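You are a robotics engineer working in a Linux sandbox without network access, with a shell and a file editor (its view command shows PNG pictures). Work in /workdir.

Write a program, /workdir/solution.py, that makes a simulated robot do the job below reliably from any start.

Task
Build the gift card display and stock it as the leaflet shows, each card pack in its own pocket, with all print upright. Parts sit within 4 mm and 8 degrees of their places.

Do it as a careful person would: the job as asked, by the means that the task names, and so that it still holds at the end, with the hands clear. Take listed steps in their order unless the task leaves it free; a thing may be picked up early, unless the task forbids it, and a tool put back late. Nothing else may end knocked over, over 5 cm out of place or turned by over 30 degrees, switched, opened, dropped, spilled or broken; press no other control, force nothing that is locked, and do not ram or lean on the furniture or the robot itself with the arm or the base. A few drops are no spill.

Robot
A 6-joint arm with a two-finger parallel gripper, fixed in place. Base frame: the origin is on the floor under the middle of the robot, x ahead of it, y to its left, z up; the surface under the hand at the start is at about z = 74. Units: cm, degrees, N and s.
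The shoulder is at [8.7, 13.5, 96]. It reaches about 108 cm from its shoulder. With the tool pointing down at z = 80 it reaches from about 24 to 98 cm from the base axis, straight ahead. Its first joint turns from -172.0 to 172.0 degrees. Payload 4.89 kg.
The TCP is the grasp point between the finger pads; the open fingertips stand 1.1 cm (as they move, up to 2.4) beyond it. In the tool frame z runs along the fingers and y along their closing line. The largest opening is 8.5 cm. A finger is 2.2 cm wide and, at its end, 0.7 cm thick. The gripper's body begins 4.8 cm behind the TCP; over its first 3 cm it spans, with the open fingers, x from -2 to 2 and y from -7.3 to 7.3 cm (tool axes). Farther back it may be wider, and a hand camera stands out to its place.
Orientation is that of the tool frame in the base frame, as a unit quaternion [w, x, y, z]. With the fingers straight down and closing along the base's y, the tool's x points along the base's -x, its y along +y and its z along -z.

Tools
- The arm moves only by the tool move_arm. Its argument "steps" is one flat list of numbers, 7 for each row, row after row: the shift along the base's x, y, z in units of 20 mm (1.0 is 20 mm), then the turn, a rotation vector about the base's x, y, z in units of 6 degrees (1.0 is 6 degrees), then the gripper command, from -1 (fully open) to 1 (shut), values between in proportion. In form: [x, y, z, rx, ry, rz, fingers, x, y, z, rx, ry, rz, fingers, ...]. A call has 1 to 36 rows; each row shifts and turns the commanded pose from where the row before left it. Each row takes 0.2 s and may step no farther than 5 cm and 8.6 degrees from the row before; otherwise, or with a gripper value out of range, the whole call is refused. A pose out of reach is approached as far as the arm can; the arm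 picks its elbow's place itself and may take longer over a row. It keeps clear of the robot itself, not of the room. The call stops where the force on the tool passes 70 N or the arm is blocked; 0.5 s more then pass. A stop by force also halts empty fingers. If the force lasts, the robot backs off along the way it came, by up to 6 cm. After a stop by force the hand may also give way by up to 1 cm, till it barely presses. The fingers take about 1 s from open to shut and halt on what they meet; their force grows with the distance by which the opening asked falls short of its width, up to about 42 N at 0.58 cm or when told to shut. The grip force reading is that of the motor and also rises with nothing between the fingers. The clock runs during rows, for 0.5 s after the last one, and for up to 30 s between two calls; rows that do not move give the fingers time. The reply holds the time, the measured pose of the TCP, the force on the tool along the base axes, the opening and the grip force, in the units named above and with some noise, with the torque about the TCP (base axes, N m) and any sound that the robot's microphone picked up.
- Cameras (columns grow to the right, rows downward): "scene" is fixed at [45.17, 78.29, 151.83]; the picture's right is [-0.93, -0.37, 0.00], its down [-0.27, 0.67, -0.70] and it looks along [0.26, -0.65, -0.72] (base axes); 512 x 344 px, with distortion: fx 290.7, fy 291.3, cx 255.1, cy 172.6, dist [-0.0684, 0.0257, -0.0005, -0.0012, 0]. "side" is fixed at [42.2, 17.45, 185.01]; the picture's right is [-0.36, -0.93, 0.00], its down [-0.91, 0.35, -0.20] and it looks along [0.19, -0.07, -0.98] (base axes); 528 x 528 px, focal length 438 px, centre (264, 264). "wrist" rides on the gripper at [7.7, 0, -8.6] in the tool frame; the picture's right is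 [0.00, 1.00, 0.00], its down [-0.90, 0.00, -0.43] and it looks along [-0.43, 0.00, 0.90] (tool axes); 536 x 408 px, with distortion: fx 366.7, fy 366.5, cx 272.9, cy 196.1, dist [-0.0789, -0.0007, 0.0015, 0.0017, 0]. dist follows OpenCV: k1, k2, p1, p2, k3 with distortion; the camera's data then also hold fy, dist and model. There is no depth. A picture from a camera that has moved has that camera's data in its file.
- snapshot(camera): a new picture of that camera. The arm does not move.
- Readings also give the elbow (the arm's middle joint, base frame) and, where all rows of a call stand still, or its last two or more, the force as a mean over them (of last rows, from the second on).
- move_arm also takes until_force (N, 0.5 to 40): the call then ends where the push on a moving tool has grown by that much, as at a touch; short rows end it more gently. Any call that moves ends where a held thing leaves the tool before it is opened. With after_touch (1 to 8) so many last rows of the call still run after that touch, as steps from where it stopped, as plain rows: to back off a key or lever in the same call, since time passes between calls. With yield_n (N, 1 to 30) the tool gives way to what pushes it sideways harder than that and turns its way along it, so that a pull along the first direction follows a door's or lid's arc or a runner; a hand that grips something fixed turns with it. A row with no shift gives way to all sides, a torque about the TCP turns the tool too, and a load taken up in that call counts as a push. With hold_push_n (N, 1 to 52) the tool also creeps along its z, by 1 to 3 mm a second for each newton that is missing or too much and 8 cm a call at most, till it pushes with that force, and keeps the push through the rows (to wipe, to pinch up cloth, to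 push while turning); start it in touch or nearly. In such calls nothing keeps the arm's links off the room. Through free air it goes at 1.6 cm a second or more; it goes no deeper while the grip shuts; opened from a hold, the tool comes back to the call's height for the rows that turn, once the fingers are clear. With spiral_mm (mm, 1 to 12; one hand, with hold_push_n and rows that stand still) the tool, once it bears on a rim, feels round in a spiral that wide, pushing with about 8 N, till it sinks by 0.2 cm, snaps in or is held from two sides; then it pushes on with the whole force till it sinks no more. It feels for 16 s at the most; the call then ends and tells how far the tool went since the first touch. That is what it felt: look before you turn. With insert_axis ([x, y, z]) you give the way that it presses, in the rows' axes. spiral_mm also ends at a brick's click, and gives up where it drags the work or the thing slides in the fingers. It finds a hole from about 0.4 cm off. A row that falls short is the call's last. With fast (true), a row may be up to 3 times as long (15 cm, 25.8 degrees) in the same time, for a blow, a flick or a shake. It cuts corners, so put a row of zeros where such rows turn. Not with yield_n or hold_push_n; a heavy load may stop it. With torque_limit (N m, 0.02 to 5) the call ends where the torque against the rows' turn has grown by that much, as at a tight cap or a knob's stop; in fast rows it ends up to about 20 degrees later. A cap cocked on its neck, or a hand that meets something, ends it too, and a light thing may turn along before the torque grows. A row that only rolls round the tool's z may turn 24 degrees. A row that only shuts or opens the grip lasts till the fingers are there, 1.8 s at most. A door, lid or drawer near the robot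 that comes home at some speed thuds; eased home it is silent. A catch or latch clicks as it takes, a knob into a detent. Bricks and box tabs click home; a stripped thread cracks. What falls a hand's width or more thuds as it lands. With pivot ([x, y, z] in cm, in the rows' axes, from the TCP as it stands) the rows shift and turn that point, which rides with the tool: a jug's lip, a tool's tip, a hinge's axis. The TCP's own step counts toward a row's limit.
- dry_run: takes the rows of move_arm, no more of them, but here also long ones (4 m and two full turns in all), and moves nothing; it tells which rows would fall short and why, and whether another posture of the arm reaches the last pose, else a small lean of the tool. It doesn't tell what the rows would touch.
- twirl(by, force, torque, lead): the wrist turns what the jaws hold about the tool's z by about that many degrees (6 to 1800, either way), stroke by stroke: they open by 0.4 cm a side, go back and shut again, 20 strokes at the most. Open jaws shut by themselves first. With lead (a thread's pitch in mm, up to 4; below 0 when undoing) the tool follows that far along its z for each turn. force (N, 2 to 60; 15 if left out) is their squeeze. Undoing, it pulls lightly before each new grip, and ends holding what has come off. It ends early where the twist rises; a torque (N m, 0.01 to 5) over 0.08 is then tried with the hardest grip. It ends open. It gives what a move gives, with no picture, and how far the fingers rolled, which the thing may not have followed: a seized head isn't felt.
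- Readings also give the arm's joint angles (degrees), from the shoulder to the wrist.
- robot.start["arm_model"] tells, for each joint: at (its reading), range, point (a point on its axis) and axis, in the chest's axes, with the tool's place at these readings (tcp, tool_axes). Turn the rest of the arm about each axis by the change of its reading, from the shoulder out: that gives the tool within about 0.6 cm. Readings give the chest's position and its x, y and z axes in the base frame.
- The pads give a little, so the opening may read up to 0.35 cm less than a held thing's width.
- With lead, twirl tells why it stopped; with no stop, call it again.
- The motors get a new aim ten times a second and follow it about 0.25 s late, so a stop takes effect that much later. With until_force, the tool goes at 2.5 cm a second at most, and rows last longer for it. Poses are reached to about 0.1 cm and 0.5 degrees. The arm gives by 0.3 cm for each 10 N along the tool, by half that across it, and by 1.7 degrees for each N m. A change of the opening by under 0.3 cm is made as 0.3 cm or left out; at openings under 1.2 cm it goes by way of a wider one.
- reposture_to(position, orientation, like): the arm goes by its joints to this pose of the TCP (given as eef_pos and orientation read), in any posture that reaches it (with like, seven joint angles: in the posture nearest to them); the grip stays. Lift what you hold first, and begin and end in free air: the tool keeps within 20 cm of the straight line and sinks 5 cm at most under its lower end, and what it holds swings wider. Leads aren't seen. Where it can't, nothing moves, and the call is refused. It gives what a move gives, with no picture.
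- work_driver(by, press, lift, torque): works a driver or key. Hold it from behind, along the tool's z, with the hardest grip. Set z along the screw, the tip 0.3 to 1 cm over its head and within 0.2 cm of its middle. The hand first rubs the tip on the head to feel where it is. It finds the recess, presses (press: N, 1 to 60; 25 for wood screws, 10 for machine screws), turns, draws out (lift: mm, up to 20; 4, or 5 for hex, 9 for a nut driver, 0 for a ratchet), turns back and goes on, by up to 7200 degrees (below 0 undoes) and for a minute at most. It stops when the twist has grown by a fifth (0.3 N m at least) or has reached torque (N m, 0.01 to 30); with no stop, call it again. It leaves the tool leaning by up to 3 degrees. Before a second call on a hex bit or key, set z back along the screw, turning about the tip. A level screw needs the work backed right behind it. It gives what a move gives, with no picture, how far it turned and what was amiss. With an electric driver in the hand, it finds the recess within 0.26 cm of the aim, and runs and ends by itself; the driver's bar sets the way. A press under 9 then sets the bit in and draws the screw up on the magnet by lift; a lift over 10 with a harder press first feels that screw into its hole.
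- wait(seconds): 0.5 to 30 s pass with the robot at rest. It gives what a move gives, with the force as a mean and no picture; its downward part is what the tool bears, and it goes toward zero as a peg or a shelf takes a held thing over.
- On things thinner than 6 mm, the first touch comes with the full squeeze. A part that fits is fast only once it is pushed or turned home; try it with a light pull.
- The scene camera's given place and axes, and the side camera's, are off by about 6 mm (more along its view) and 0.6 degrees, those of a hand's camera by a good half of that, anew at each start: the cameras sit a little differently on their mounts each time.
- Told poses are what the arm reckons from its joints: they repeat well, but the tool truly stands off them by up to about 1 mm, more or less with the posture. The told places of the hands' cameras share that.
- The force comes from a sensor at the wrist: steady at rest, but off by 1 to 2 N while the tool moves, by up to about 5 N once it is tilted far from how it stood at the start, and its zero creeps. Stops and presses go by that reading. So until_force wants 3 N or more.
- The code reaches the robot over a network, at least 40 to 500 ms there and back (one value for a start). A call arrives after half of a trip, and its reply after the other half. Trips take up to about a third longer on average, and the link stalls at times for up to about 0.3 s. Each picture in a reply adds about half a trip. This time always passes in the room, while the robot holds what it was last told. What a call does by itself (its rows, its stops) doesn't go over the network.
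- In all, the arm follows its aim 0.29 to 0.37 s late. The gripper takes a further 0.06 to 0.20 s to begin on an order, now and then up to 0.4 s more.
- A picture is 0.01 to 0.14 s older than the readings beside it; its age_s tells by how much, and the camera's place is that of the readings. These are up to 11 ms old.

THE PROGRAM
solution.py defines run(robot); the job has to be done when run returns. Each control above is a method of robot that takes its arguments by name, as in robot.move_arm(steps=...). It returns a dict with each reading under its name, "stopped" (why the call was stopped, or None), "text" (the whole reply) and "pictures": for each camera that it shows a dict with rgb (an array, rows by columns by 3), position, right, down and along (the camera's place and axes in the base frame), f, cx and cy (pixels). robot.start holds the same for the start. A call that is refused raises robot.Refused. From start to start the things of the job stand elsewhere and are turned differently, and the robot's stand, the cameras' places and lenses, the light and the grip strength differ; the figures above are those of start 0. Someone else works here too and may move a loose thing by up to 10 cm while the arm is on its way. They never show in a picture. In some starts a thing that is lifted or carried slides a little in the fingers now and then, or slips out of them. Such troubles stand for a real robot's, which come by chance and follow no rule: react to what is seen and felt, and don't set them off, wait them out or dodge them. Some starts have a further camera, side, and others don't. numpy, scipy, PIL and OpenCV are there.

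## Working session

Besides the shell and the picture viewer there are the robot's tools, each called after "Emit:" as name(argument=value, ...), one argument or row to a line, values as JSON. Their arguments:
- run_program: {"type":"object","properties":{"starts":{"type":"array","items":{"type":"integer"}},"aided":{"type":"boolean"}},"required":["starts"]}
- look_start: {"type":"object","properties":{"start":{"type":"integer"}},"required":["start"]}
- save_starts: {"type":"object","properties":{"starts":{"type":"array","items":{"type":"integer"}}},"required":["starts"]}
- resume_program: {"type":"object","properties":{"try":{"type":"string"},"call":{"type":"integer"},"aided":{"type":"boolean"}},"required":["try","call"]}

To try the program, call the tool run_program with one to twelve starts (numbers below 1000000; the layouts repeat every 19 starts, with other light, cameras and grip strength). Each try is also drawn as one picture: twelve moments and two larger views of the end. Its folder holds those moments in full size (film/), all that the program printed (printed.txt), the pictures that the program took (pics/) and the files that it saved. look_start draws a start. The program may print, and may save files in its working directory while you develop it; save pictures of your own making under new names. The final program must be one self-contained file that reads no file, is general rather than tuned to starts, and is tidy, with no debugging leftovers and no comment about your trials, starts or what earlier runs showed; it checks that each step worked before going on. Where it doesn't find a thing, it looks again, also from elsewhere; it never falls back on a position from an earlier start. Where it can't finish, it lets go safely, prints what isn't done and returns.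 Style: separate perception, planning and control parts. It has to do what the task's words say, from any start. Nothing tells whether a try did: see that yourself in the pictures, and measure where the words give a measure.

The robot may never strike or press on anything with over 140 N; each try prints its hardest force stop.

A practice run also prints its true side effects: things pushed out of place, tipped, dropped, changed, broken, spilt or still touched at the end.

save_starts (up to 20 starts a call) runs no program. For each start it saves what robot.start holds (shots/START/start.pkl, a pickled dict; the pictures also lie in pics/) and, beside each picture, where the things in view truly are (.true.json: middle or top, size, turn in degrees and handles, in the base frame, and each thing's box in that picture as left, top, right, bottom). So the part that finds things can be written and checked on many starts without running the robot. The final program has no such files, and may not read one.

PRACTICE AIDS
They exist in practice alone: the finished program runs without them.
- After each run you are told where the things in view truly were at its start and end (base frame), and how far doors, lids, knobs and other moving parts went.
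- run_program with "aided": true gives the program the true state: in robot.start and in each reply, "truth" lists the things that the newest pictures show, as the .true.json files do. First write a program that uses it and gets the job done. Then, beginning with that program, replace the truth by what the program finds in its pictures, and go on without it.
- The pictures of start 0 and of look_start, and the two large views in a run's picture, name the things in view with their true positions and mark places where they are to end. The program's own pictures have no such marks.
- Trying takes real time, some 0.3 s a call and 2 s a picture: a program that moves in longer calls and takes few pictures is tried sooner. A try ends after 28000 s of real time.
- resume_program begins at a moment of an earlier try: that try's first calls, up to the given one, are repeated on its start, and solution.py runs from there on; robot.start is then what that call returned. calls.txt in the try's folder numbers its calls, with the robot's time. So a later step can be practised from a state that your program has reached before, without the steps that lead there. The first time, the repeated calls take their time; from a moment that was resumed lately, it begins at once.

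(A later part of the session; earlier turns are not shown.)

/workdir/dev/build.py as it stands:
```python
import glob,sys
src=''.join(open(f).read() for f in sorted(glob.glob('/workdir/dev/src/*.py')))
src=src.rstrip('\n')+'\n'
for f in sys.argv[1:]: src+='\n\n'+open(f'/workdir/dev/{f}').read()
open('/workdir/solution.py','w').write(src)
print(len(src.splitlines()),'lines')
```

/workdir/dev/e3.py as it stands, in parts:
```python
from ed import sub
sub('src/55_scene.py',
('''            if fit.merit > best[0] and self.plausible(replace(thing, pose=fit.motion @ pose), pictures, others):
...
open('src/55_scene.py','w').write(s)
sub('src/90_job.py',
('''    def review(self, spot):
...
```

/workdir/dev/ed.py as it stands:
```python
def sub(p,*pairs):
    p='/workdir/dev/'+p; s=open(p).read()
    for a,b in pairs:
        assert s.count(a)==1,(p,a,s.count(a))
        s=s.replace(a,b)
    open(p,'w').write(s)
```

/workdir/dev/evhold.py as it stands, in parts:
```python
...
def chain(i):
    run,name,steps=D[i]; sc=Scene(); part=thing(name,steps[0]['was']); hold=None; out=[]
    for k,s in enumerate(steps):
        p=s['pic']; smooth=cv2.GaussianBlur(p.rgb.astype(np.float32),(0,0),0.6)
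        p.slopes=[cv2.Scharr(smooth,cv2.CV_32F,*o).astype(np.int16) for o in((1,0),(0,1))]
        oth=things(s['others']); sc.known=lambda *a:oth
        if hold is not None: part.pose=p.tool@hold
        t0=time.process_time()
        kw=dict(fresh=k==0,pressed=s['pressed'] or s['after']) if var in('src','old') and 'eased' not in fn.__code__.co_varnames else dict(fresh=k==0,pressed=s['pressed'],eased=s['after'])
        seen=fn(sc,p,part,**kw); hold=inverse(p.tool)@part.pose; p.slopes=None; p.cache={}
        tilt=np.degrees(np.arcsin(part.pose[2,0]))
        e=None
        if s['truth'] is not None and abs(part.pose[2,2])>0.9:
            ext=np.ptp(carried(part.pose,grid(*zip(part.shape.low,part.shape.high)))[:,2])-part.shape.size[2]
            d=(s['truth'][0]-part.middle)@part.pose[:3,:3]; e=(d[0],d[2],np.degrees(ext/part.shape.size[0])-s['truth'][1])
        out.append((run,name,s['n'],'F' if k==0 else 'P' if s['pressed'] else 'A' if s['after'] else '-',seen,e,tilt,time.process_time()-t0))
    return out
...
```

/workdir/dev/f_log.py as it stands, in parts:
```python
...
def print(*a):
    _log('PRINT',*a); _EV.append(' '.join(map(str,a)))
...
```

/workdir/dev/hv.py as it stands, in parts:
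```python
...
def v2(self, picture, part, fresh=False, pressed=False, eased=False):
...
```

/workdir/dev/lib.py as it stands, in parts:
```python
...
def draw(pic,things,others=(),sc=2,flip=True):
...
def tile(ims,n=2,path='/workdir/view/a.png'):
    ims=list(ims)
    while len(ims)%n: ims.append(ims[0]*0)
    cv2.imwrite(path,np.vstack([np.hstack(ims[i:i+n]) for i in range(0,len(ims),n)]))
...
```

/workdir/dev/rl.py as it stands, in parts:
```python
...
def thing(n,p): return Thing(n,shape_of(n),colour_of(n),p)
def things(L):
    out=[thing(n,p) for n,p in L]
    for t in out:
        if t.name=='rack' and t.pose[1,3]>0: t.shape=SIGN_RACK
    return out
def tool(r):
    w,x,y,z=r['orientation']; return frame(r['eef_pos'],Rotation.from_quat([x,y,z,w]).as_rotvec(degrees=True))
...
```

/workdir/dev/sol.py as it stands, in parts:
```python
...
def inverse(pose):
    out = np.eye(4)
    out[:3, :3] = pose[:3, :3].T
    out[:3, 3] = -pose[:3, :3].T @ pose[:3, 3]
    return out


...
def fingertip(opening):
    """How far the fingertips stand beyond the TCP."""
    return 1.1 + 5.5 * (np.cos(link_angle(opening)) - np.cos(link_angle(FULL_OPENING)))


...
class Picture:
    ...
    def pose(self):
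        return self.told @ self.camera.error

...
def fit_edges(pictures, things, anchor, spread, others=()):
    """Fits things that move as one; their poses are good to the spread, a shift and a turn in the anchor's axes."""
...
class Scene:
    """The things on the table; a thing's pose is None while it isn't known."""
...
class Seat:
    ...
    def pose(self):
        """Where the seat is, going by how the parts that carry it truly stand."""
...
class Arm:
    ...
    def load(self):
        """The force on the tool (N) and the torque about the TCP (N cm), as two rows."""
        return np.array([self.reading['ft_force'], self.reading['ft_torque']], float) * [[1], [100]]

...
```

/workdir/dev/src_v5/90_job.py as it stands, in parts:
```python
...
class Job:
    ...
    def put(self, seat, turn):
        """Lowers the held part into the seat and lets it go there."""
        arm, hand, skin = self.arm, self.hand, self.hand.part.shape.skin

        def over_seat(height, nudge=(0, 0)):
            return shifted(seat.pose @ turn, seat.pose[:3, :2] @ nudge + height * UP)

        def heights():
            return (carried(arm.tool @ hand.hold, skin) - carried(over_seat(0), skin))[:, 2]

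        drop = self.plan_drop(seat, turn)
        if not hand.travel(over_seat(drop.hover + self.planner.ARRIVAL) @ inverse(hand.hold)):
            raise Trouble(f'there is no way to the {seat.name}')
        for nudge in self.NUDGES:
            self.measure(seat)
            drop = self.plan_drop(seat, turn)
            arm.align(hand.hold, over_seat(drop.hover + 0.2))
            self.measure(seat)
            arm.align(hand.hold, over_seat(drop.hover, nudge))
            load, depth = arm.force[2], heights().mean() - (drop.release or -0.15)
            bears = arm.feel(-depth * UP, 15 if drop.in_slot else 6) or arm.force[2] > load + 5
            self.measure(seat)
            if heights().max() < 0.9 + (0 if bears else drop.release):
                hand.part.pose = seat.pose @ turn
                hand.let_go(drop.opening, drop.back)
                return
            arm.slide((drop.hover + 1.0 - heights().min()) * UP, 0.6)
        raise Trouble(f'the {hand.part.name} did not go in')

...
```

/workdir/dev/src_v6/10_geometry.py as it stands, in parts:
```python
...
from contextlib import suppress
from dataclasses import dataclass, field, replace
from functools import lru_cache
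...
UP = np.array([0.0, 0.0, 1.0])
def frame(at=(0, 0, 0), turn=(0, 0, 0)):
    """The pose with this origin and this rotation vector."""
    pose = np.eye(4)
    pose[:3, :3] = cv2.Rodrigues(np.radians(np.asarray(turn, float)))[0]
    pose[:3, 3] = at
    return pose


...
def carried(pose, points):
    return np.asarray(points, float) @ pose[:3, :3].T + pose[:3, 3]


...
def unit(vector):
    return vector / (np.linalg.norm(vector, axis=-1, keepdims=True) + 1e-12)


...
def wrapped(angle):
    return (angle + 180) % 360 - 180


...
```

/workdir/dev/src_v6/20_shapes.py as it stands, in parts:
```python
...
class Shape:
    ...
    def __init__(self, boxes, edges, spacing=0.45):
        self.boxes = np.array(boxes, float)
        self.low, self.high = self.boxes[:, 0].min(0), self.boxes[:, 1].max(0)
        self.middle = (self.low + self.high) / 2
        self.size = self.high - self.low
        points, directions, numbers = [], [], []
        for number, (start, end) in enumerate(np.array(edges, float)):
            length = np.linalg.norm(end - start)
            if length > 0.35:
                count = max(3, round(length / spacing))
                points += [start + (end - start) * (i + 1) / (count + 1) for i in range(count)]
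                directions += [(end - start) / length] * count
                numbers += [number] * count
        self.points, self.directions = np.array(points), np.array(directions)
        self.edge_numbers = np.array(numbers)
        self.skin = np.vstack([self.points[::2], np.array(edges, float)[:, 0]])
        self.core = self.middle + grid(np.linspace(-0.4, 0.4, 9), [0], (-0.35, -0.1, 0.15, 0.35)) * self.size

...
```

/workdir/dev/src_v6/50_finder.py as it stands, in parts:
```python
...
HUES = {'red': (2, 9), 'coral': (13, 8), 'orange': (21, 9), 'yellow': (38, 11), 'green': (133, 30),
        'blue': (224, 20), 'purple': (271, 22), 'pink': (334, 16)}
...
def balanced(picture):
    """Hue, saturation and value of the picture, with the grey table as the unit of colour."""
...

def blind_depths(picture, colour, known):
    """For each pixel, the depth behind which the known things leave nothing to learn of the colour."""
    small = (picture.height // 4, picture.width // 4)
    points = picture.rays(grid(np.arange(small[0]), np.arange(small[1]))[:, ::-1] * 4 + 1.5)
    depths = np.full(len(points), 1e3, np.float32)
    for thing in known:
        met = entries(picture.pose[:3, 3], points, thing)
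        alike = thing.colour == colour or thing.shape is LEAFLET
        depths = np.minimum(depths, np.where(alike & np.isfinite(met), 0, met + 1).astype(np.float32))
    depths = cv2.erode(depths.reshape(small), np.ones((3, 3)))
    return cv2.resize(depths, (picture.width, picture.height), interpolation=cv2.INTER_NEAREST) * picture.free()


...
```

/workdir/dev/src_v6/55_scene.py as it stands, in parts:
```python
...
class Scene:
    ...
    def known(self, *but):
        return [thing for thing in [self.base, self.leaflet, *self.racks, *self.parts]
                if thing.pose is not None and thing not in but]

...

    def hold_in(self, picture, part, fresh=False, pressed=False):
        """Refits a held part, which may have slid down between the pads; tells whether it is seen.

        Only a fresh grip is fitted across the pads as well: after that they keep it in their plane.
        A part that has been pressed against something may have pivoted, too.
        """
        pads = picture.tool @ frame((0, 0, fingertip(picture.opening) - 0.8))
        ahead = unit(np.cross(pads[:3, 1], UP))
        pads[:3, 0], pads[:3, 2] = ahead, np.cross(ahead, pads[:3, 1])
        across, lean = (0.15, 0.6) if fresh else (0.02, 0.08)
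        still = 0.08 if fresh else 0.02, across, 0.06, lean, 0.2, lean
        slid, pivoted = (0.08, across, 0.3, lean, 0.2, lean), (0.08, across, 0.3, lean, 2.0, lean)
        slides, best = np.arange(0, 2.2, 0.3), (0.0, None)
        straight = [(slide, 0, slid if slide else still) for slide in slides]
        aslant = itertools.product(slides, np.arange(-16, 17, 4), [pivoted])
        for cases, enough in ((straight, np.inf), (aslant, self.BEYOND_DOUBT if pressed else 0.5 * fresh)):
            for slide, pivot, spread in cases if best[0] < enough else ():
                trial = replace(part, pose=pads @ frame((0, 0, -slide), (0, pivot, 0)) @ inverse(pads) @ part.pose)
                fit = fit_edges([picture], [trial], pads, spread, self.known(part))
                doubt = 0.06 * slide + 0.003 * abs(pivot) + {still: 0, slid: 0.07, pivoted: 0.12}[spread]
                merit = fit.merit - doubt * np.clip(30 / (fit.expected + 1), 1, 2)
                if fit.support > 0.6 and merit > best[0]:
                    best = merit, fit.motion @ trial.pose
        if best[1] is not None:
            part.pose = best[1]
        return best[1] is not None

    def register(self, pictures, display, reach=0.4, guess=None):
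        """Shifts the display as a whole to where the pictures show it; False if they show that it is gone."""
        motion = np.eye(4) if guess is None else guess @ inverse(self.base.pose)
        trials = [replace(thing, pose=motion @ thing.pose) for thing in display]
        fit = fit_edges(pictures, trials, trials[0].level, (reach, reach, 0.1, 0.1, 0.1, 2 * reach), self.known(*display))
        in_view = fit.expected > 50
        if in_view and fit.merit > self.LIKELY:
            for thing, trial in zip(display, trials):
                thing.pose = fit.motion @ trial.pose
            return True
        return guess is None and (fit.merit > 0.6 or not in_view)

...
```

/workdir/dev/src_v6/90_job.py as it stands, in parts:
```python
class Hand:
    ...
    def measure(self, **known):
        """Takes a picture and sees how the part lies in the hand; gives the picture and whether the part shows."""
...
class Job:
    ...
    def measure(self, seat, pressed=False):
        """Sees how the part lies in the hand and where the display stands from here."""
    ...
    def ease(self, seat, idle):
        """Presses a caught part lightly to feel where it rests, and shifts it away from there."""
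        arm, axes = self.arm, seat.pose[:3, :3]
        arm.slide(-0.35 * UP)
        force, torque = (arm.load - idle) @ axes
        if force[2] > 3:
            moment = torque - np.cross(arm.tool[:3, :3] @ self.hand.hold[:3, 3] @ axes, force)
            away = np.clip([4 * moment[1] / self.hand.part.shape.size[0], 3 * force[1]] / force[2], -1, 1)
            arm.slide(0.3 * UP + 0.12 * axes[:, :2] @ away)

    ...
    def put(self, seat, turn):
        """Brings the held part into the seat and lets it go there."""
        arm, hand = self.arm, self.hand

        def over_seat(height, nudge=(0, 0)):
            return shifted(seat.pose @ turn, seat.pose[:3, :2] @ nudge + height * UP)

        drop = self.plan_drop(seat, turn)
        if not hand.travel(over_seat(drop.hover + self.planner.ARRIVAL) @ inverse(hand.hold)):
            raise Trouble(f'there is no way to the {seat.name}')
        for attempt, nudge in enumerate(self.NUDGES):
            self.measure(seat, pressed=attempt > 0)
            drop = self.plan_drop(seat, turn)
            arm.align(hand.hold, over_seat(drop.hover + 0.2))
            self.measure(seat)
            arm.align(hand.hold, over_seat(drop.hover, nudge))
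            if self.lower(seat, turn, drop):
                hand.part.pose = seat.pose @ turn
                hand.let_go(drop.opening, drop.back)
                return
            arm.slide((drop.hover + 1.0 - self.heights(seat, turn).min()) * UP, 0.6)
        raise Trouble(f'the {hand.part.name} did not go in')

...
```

```bash
cd /workdir/dev; for p in en2=0.95 en2=1.05,ns=3; do echo == $p; P=$p OMP_NUM_THREADS=1 python evhold.py v2 | sed -E 's/ +/ /g; s/\[ /[/g' | cut -c1-150; done
```

```text
== en2=0.95
012_start40 k pack 499-(-0.0,0.0,-2) 502P(0.4,0.1,-12) 504A(0.0,-0.1,-5) 507-(0.0,-0.1,-5) 514P(0.0,0.1,-6) 17
012_start40 k pack 637P(0.3,0.2,-13) 639A(0.0,-0.0,-5) 642-(-0.0,-0.0,-6) 646P(0.1,0.1,-13) 648A(-0.0,0.1,-7) 8
012_start40 k pack 700P(-0.0,0.0,-4) 702A(-0.1,0.0,-4) 708-(-0.1,0.0,-4) 711P(-0.1,0.1,-5) 713A(-0.1,0.2,-4) 19
012_start40 k pack 799P(-0.0,0.1,-3) 801A(-0.1,0.1,-3) 803-(-0.1,0.1,-5) 806P(0.0,0.0,-6) 808A(-0.1,0.0,-6) 19
012_start40 k pack 895-(0.1,-0.1,-2) 947P(-0.1,0.3,2) 2
012_start40 k pack 1052P(0.0,-0.1,-2) 1
012_start40 k pack 1111A(-0.0,-0.7,-0) 1113-(-0.1,-0.7,-1) 1116P(0.3,-0.9,-8) 1118A(0.4,-0.8,-9) 1120-(0.3,-0.9,-9) 6
012_start40 d pack 1436P(-0.3,-0.6,6) 1
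012_start46 header 635-(-0.1,0.5,0) 1
012_start52 k pack 504-(0.2,0.1,-7) 507-(0.2,0.3,-7) 509-(0.2,0.1,-7) 511-(0.1,0.1,-3) 514-(0.1,0.2,-4) 5
012_start52 k pack 543F(-0.1,0.1,-4) 545-(-0.1,0.1,-4) 547-(-0.1,0.1,-4) 554P(0.3,0.2,4) 556A(-0.0,0.1,-3) 9
016_start59 side 69-(-0.3,0.2,-6) 1
016_start61 side 88-(0.1,0.2,-6) 90-(0.0,0.2,-6) 92-(0.1,0.2,6) 99-(0.0,0.1,4) 101-(0.0,0.2,6) 7
016_start63 n pack 246-(-0.2,0.2,3) 249-(-0.2,0.2,3) 252P(-0.2,0.2,3) 3
016_start65 header 342-(-0.1,0.4,-2) 1
016_start73 d pack 376-(0.1,-0.3,-3) 1
019_start109 ['357F 0.1', '359- 3.5', '365- 3.5', '369P 4.2', '373P 6.2', '377P 6.1', '381P 6.1', '383A 6.2', '387- 14.8', '390- 3.4', '395P 3.3']
019_start109 ['416F 0.0', '418- -0.0', '422- -0.1', '425- -0.1']
side 189 rms [0.056 0.131 1.143]
shelf 47 rms [0.088 0.184 0.17 ]
pack 274 rms [0.161 0.166 4.082]
header 114 rms [0.088 0.126 0.315]
strip 115 rms [0.055 0.123 0.302]
time 0.3622742024912061 unseen 12
== en2=1.05,ns=3
011_start52 header 402-(-0.1,0.7,1) 404-(-0.1,0.8,0) 407-(-0.1,0.7,0) 3
012_start40 k pack 499-(-0.0,0.0,-2) 502P(0.4,0.1,-12) 504A(0.0,-0.1,-5) 507-(0.0,-0.1,-5) 514P(0.0,0.1,-6) 17
012_start40 k pack 637P(0.3,0.2,-13) 639A(0.0,-0.0,-5) 642-(-0.0,-0.0,-6) 646P(0.1,0.1,-13) 648A(-0.0,0.1,-7) 8
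012_start40 k pack 700P(-0.0,0.0,-4) 702A(-0.1,0.0,-4) 708-(-0.1,0.0,-4) 711P(-0.1,0.1,-5) 713A(-0.1,0.2,-4) 19
012_start40 k pack 799P(-0.0,0.1,-3) 801A(-0.1,0.1,-3) 803-(-0.1,0.1,-5) 806P(0.0,0.0,-6) 808A(-0.1,0.0,-6) 19
012_start40 k pack 895-(0.1,-0.1,-2) 947P(-0.1,0.2,3) 2
012_start40 k pack 1052P(0.0,-0.1,-2) 1
012_start40 k pack 1111A(-0.0,-0.7,-0) 1113-(-0.1,-0.7,-1) 1116P(0.3,-0.9,-8) 1118A(0.4,-0.8,-9) 1120-(0.3,-0.9,-9) 6
012_start40 d pack 1436P(-0.3,-0.6,6) 1
012_start46 header 635-(-0.1,0.5,0) 1
012_start52 k pack 504-(0.2,0.1,-7) 507-(0.2,0.3,-7) 509-(0.2,0.1,-7) 511-(0.1,0.1,-3) 514-(0.0,-0.0,-2) 5
012_start52 k pack 543F(-0.1,0.1,-4) 545-(-0.1,0.1,-4) 547-(-0.1,0.1,-4) 554P(0.3,0.2,4) 556A(-0.0,0.1,-3) 9
012_start55 header 702-(-0.0,0.5,0) 707-(-0.0,0.5,-0) 711-(0.0,0.5,-0) 3
016_start61 side 110-(-0.0,-0.0,-4) 1
016_start63 n pack 246-(-0.2,0.2,3) 249-(-0.2,0.2,3) 252P(-0.2,0.2,3) 3
016_start65 header 342-(-0.1,0.3,-2) 1
016_start73 d pack 376-(0.2,0.1,4) 385-(0.4,0.9,13) 2
019_start109 ['357F 0.1', '359- 3.5', '365- 3.5', '369P 4.2', '373P 6.2', '377P 6.1', '381P 6.1', '383A 6.2', '387- 14.8', '390- 3.4', '395P 3.3']
019_start109 ['416F 0.0', '418- -0.0', '422- -0.1', '425- -0.1']
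side 189 rms [0.051 0.121 0.408]
shelf 47 rms [0.088 0.184 0.17 ]
pack 274 rms [0.163 0.172 4.153]
header 114 rms [0.09 0.18 0.282]
strip 115 rms [0.054 0.131 0.304]
time 0.2577166257964822 unseen 12
```

```bash
cd /workdir/dev; cat > t31.py <<'E'
from rl import *
import hv
D=pickle.load(open('hold.pkl','rb')); ims=[]
for a in sys.argv[1:]:
    r,*ns=a.split(':'); ns=list(map(int,ns))
    run,name,steps=next(c for c in D if c[0]==r and any(s['n']==ns[0] for s in c[2]))
    sc=Scene(); part=thing(name,steps[0]['was']); hold=None
    for k,s in enumerate(steps):
        if s['n']>max(ns): break
        p=s['pic']; smooth=cv2.GaussianBlur(p.rgb.astype(np.float32),(0,0),0.6)
        p.slopes=[cv2.Scharr(smooth,cv2.CV_32F,*o).astype(np.int16) for o in((1,0),(0,1))]
        oth=things(s['others']); sc.known=lambda *a:oth
        if hold is not None: part.pose=p.tool@hold
        hv.v2(sc,p,part,fresh=k==0,pressed=s['pressed'],eased=s['after']); hold=inverse(p.tool)@part.pose
        if s['n'] in ns:
            print(s['n'],s['truth'],part.middle,np.degrees(np.arcsin(part.pose[2,:2])),s['F'])
            ims.append(draw(p,[part],oth)[180:700,290:780])
tile(ims,4)
E
DBG=1 P=en2=0.95 OMP_NUM_THREADS=1 python t31.py 012_start40:499:502:504 016_start73:376 | sed -E 's/ +/ /g; s/\[ /[/g' | cut -c1-190
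```

```text
pink pack F 0.0 1.18 s0.78 w0.80 e39 [0. -0. -0.] | 1.10 s0.79 w0.80 e39 [0. -0. -0.]
pink pack - 0.0 0.88 s0.71 w0.33 e40 [-0. -0. 0.] | 1.09 s0.78 w0.79 e39 [-0. -0.5 0. ]
pink pack - 0.1 1.34 s0.90 w0.88 e39 [0. -0. -0.] | 1.18 s0.87 w0.79 e39 [0. -0. -0.]
pink pack P 0.1 0.65 s0.51 w0.28 e39 [0. -0. -0.] | 0.59 s0.50 w0.36 e41 [-0. -0.2 -0. ] | 1.24 s0.91 w0.93 e42 [-0. 0. -4.]
pink pack A 0.2 1.33 s0.89 w0.89 e42 [0. 0. 0.] | 1.24 s0.89 w0.89 e42 [0. -0. 0.] | 1.21 s0.89 w0.88 e42 [0. 0. 0.]
pink pack - -0.0 0.69 s0.51 w0.37 e42 [-0. -0. -0.] | 0.57 s0.47 w0.37 e42 [0. -0.1 -0. ] | 1.10 s0.81 w0.82 e39 [0. 0.1 -2.7]
499 (array([77.5, 2. , 87.1]), np.float64(3.997379966028997)) [77.452 2.041 87.079] [2.303 0.227] [-0.7, -6.4, 11.6]
pink pack P 0.0 0.39 s0.34 w0.10 e39 [-0. -0. 0.] | 0.41 s0.43 w0.13 e39 [-0. -0.3 0. ] | 0.59 s0.54 w0.44 e23 [-0. -0. -6.9]
502 (array([77.6, 2.4, 86.4]), np.float64(12.658369892425144)) [77.53 2.003 86.277] [-0.144 0.561] [0.5, -1.6, 2.1]
pink pack A 0.0 0.51 s0.40 w0.21 e38 [0. 0. -0.] | 0.43 s0.46 w0.15 e37 [-0.1 -0.5 0. ] | 0.81 s0.68 w0.63 e23 [0. -0.3 -6. ]
504 (array([77.5, 2.5, 87.5]), np.float64(10.659679909410663)) [77.396 2.484 87.566] [6.061 0.682] [0.0, -0.6, -2.1]
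red pack F -1.6 1.04 s0.75 w0.58 e22 [0. 0. -0.] | 1.03 s0.80 w0.69 e22 [0. -0.1 -0. ]
red pack - 3.2 1.25 s0.86 w0.77 e22 [-0. 0. 0.] | 1.07 s0.85 w0.79 e22 [-0. 0. 0.3]
376 (array([67.7, 2.1, 85.6]), np.float64(3.3311499716908686)) [67.783 2.047 85.891] [-0.197 0.337] [-3.0, 0.1, -1.4]
```

View /workdir/view/a.png

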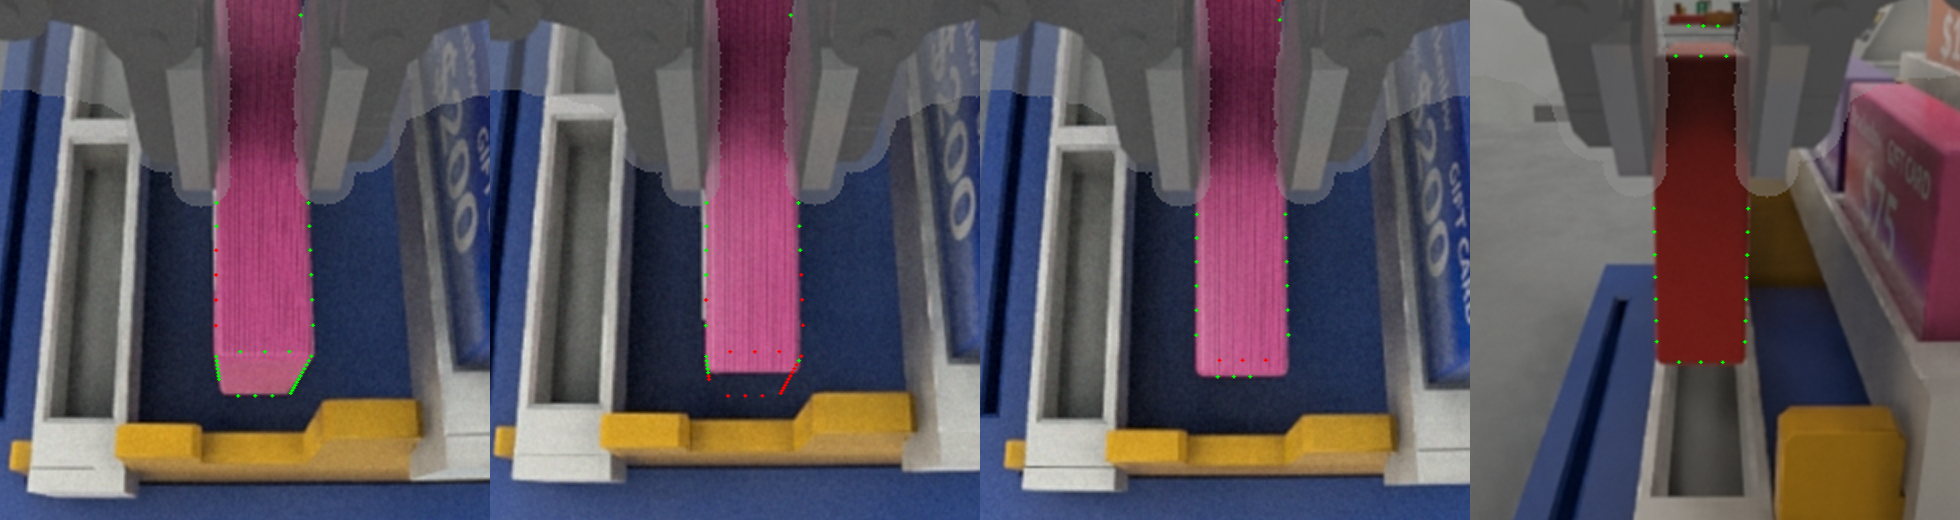

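```bash
cd /workdir/dev; cat > e4.py <<'E'
from ed import sub
s=open('src/55_scene.py').read()
a=s.index('    def hold_in('); b=s.index('    def register(')
s=s[:a]+'''    def hold_in(self, picture, part, fresh=False, pressed=False):
        """Refits a held part; tells whether it is seen.

        Between the pads it may have slid down or, if it is held off its balance, pivoted with the heavy end down.
        Pressed against something, it may have pivoted either way. Only a fresh grip is fitted across the pads.
        """
        picture, pads = narrowed(picture, part.colour), picture.tool @ frame((0, 0, fingertip(picture.opening) - 0.8))
        ahead = unit(np.cross(pads[:3, 1], UP))
        pads[:3, 0], pads[:3, 2] = ahead, np.cross(ahead, pads[:3, 1])
        across, lean = (0.15, 0.6) if fresh else (0.02, 0.08)
        still = 0.08 if fresh else 0.02, across, 0.06, lean, 0.2, lean
        slid, pivoted = (0.08, across, 0.3, lean, 0.2, lean), (0.05, across, 0.15, lean, 2.0, lean)
        lever, slides = carried(inverse(pads) @ part.pose, part.shape.balance)[0], np.arange(0, 2.2, 0.3)
        if fresh or abs(lever) < 1.2:
            likely = [(slide, 0, slid) for slide in slides[1:]]
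        else:
            likely = [(0.1, np.sign(lever) * pivot, pivoted) for pivot in (1.5, 4, 7)]
        forced, best = itertools.product(slides, np.arange(-16, 17, 4), [pivoted]), (0.0, None)
        for cases, enough in (([(0, 0, still), *likely], np.inf), (forced, self.BEYOND_DOUBT if pressed else 0.95)):
            for slide, pivot, spread in cases if best[0] < enough else ():
                trial = replace(part, pose=pads @ frame((0, 0, -slide), (0, pivot, 0)) @ inverse(pads) @ part.pose)
                fit = fit_edges([picture], [trial], pads, spread, self.known(part))
                doubt = 0.06 * slide + 0.003 * abs(pivot) + {still: 0, slid: 0.07, pivoted: 0.12}[spread]
                merit = fit.merit - doubt * np.clip(30 / (fit.expected + 1), 1, 2)
                if fit.support > 0.6 and merit > best[0]:
                    best = merit, fit.motion @ trial.pose
        if best[1] is not None:
            part.pose = best[1]
        return best[1] is not None

'''+s[b:]
open('src/55_scene.py','w').write(s)
sub('src/50_finder.py',('''def blind_depths(''','''def narrowed(picture, colour):
    """The picture with only those edges that lie in or next to about this colour."""
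    narrow = copy(picture)
    if colour in HUES:
        hue, saturation, _ = np.moveaxis(balanced(picture), 2, 0)
        akin = (np.abs(wrapped(hue - HUES[colour][0])) < 45) & (saturation > 0.2)
        narrow.slopes = np.array(picture.slopes) * cv2.dilate(akin.astype(np.uint8), np.ones((5, 5)))[..., None]
    return narrow


def blind_depths('''))
sub('src/10_geometry.py',('from dataclasses','from copy import copy\nfrom dataclasses'))
sub('src/20_shapes.py',('''        self.size = self.high - self.low
''','''        self.size = self.high - self.low
        self.balance = np.average(self.boxes.mean(1), axis=0, weights=np.ptp(self.boxes, axis=1).prod(1))
'''))
sub('src/90_job.py',('''arm.slide(0.3 * UP + 0.12 * axes''','''arm.slide(0.38 * UP + 0.17 * axes'''),
 ('''        for attempt, nudge in enumerate(self.NUDGES):
            self.measure(seat, pressed=attempt > 0)''','''        for nudge in self.NUDGES:
            self.measure(seat)'''))
E
PYTHONPATH=. python e4.py; sed -i "s/kw=dict(fresh=k==0,pressed=s\['pressed'\] or s\['after'\])/kw=dict(fresh=k==0,pressed=s['pressed'])/" evhold.py; OMP_NUM_THREADS=1 python evhold.py src | grep -v "012_start40 k" | sed -E 's/ +/ /g; s/\[ /[/g' | cut -c1-150
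```

```text
012_start40 d pack 1436P(-0.3,-0.6,6) 1
012_start46 header 635-(-0.1,0.5,0) 1
012_start52 k pack 504-(0.2,0.1,-7) 507-(0.2,0.3,-7) 509-(0.2,0.1,-7) 511-(0.1,0.1,-3) 514-(0.1,0.2,-4) 5
012_start52 k pack 543F(-0.1,0.1,-4) 545-(-0.1,0.1,-4) 547-(-0.1,0.1,-4) 554P(0.3,0.2,4) 556A(-0.0,0.1,-3) 9
016_start59 side 69-(-0.3,0.2,-6) 1
016_start61 side 88-(0.1,0.2,-6) 90-(0.0,0.2,-6) 92-(0.1,0.2,6) 99-(0.0,0.1,4) 101-(0.0,0.2,6) 7
016_start63 n pack 246-(-0.2,0.2,3) 249-(-0.2,0.2,3) 252P(-0.2,0.2,3) 3
016_start65 header 342-(-0.1,0.4,-2) 1
016_start73 d pack 376-(0.1,-0.3,-3) 1
019_start109 ['357F 0.1', '359- 3.5', '365- 3.5', '369P 4.2', '373P 6.2', '377P 6.1', '381P 6.1', '383A 6.2', '387- 14.8', '390- 3.4', '395P 3.3']
019_start109 ['416F 0.0', '418- -0.0', '422- -0.1', '425- -0.1']
side 189 rms [0.058 0.136 1.165]
shelf 47 rms [0.088 0.184 0.17 ]
pack 274 rms [0.161 0.166 4.082]
header 114 rms [0.088 0.126 0.315]
strip 115 rms [0.055 0.123 0.302]
time 0.33270974816582916 unseen 12
```

```bash
cd /workdir/dev; OMP_NUM_THREADS=1 python build.py f_log.py; cat f_drop.py f_thin.py
```

```text
2061 lines
# practice only: lets parts fall on purpose, to exercise the rescue
_KINDS=(SHELF,PACK); _CHANCE=0.6; _DROPPED=Counter(); _RNG=None
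_take=Job.take
def _take_and_drop(self,part,pick):
    global _RNG
    _take(self,part,pick)
    if _RNG is None: _RNG=np.random.default_rng(int(abs(part.middle[1])*1e5))
    _DROPPED[part]+=1
    if part.shape in _KINDS and _DROPPED[part]==1 and part.pose[2,2]>0.9 and _RNG.random()<_CHANCE:
        arm=self.arm; arm.slide(_RNG.uniform(4,7)*UP)
        level=replace(part,pose=arm.tool@self.hand.hold).level
        for way in _RNG.permutation([-1,1]):
            goal=level@frame(turn=(way*_RNG.uniform(25,40),0,0))@inverse(level)@arm.tool
            if self.router.room([goal],self.hand.body,self.scene.known(part))>0.5: arm.follow([goal]); break
        arm.grip(arm.opening+2.5); arm.grip(0.0)
        raise Trouble(f'PRACTICE DROP of the {part.name}')
Job.take=_take_and_drop
# practice only: lets thin parts fall on purpose on their way, to exercise the rescue
_KINDS=(SIDE,HEADER,STRIP); _DROPPED=Counter(); _RNG=None; _SKIP=(PACK,); _ROWS=(4,14)
_put=Job.put
def _put_or_drop(self,seat,turn):
    global _RNG
    part,arm=self.hand.part,self.arm
    if _RNG is None: _RNG=np.random.default_rng(int(abs(part.middle[1])*1e5))
    _DROPPED[part]+=1
    if part.shape not in _KINDS or _DROPPED[part]>1: return _put(self,seat,turn)
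    real=arm.robot; k=int(_RNG.integers(*_ROWS))
    class Fake:
        Refused=real.Refused
        def move_arm(s,steps,**o):
            rows=np.reshape(steps,(-1,7))[:k+2].copy(); rows[min(k-1,len(rows)-3):,6]=1-2*(arm.opening+1.6)/8.5
            arm.robot=real; real.move_arm(steps=[float(v) for v in rows.ravel()]); arm.reading=real.move_arm(steps=[0,0,0,0,0,0,1]*2)
            raise Trouble(f'PRACTICE DROP of the {part.name} in row {k} from {part.middle}')
    arm.robot=Fake()
    try: _put(self,seat,turn)
    finally: arm.robot=real
Job.put=_put_or_drop
_ao=assembly_order
def assembly_order(base,plan): return [s for s in _ao(base,plan) if s.shape not in _SKIP]
_loose=Lookout.loose.fget
Job.ROUNDS=1; Job.MOST_ATTEMPTS=6
```

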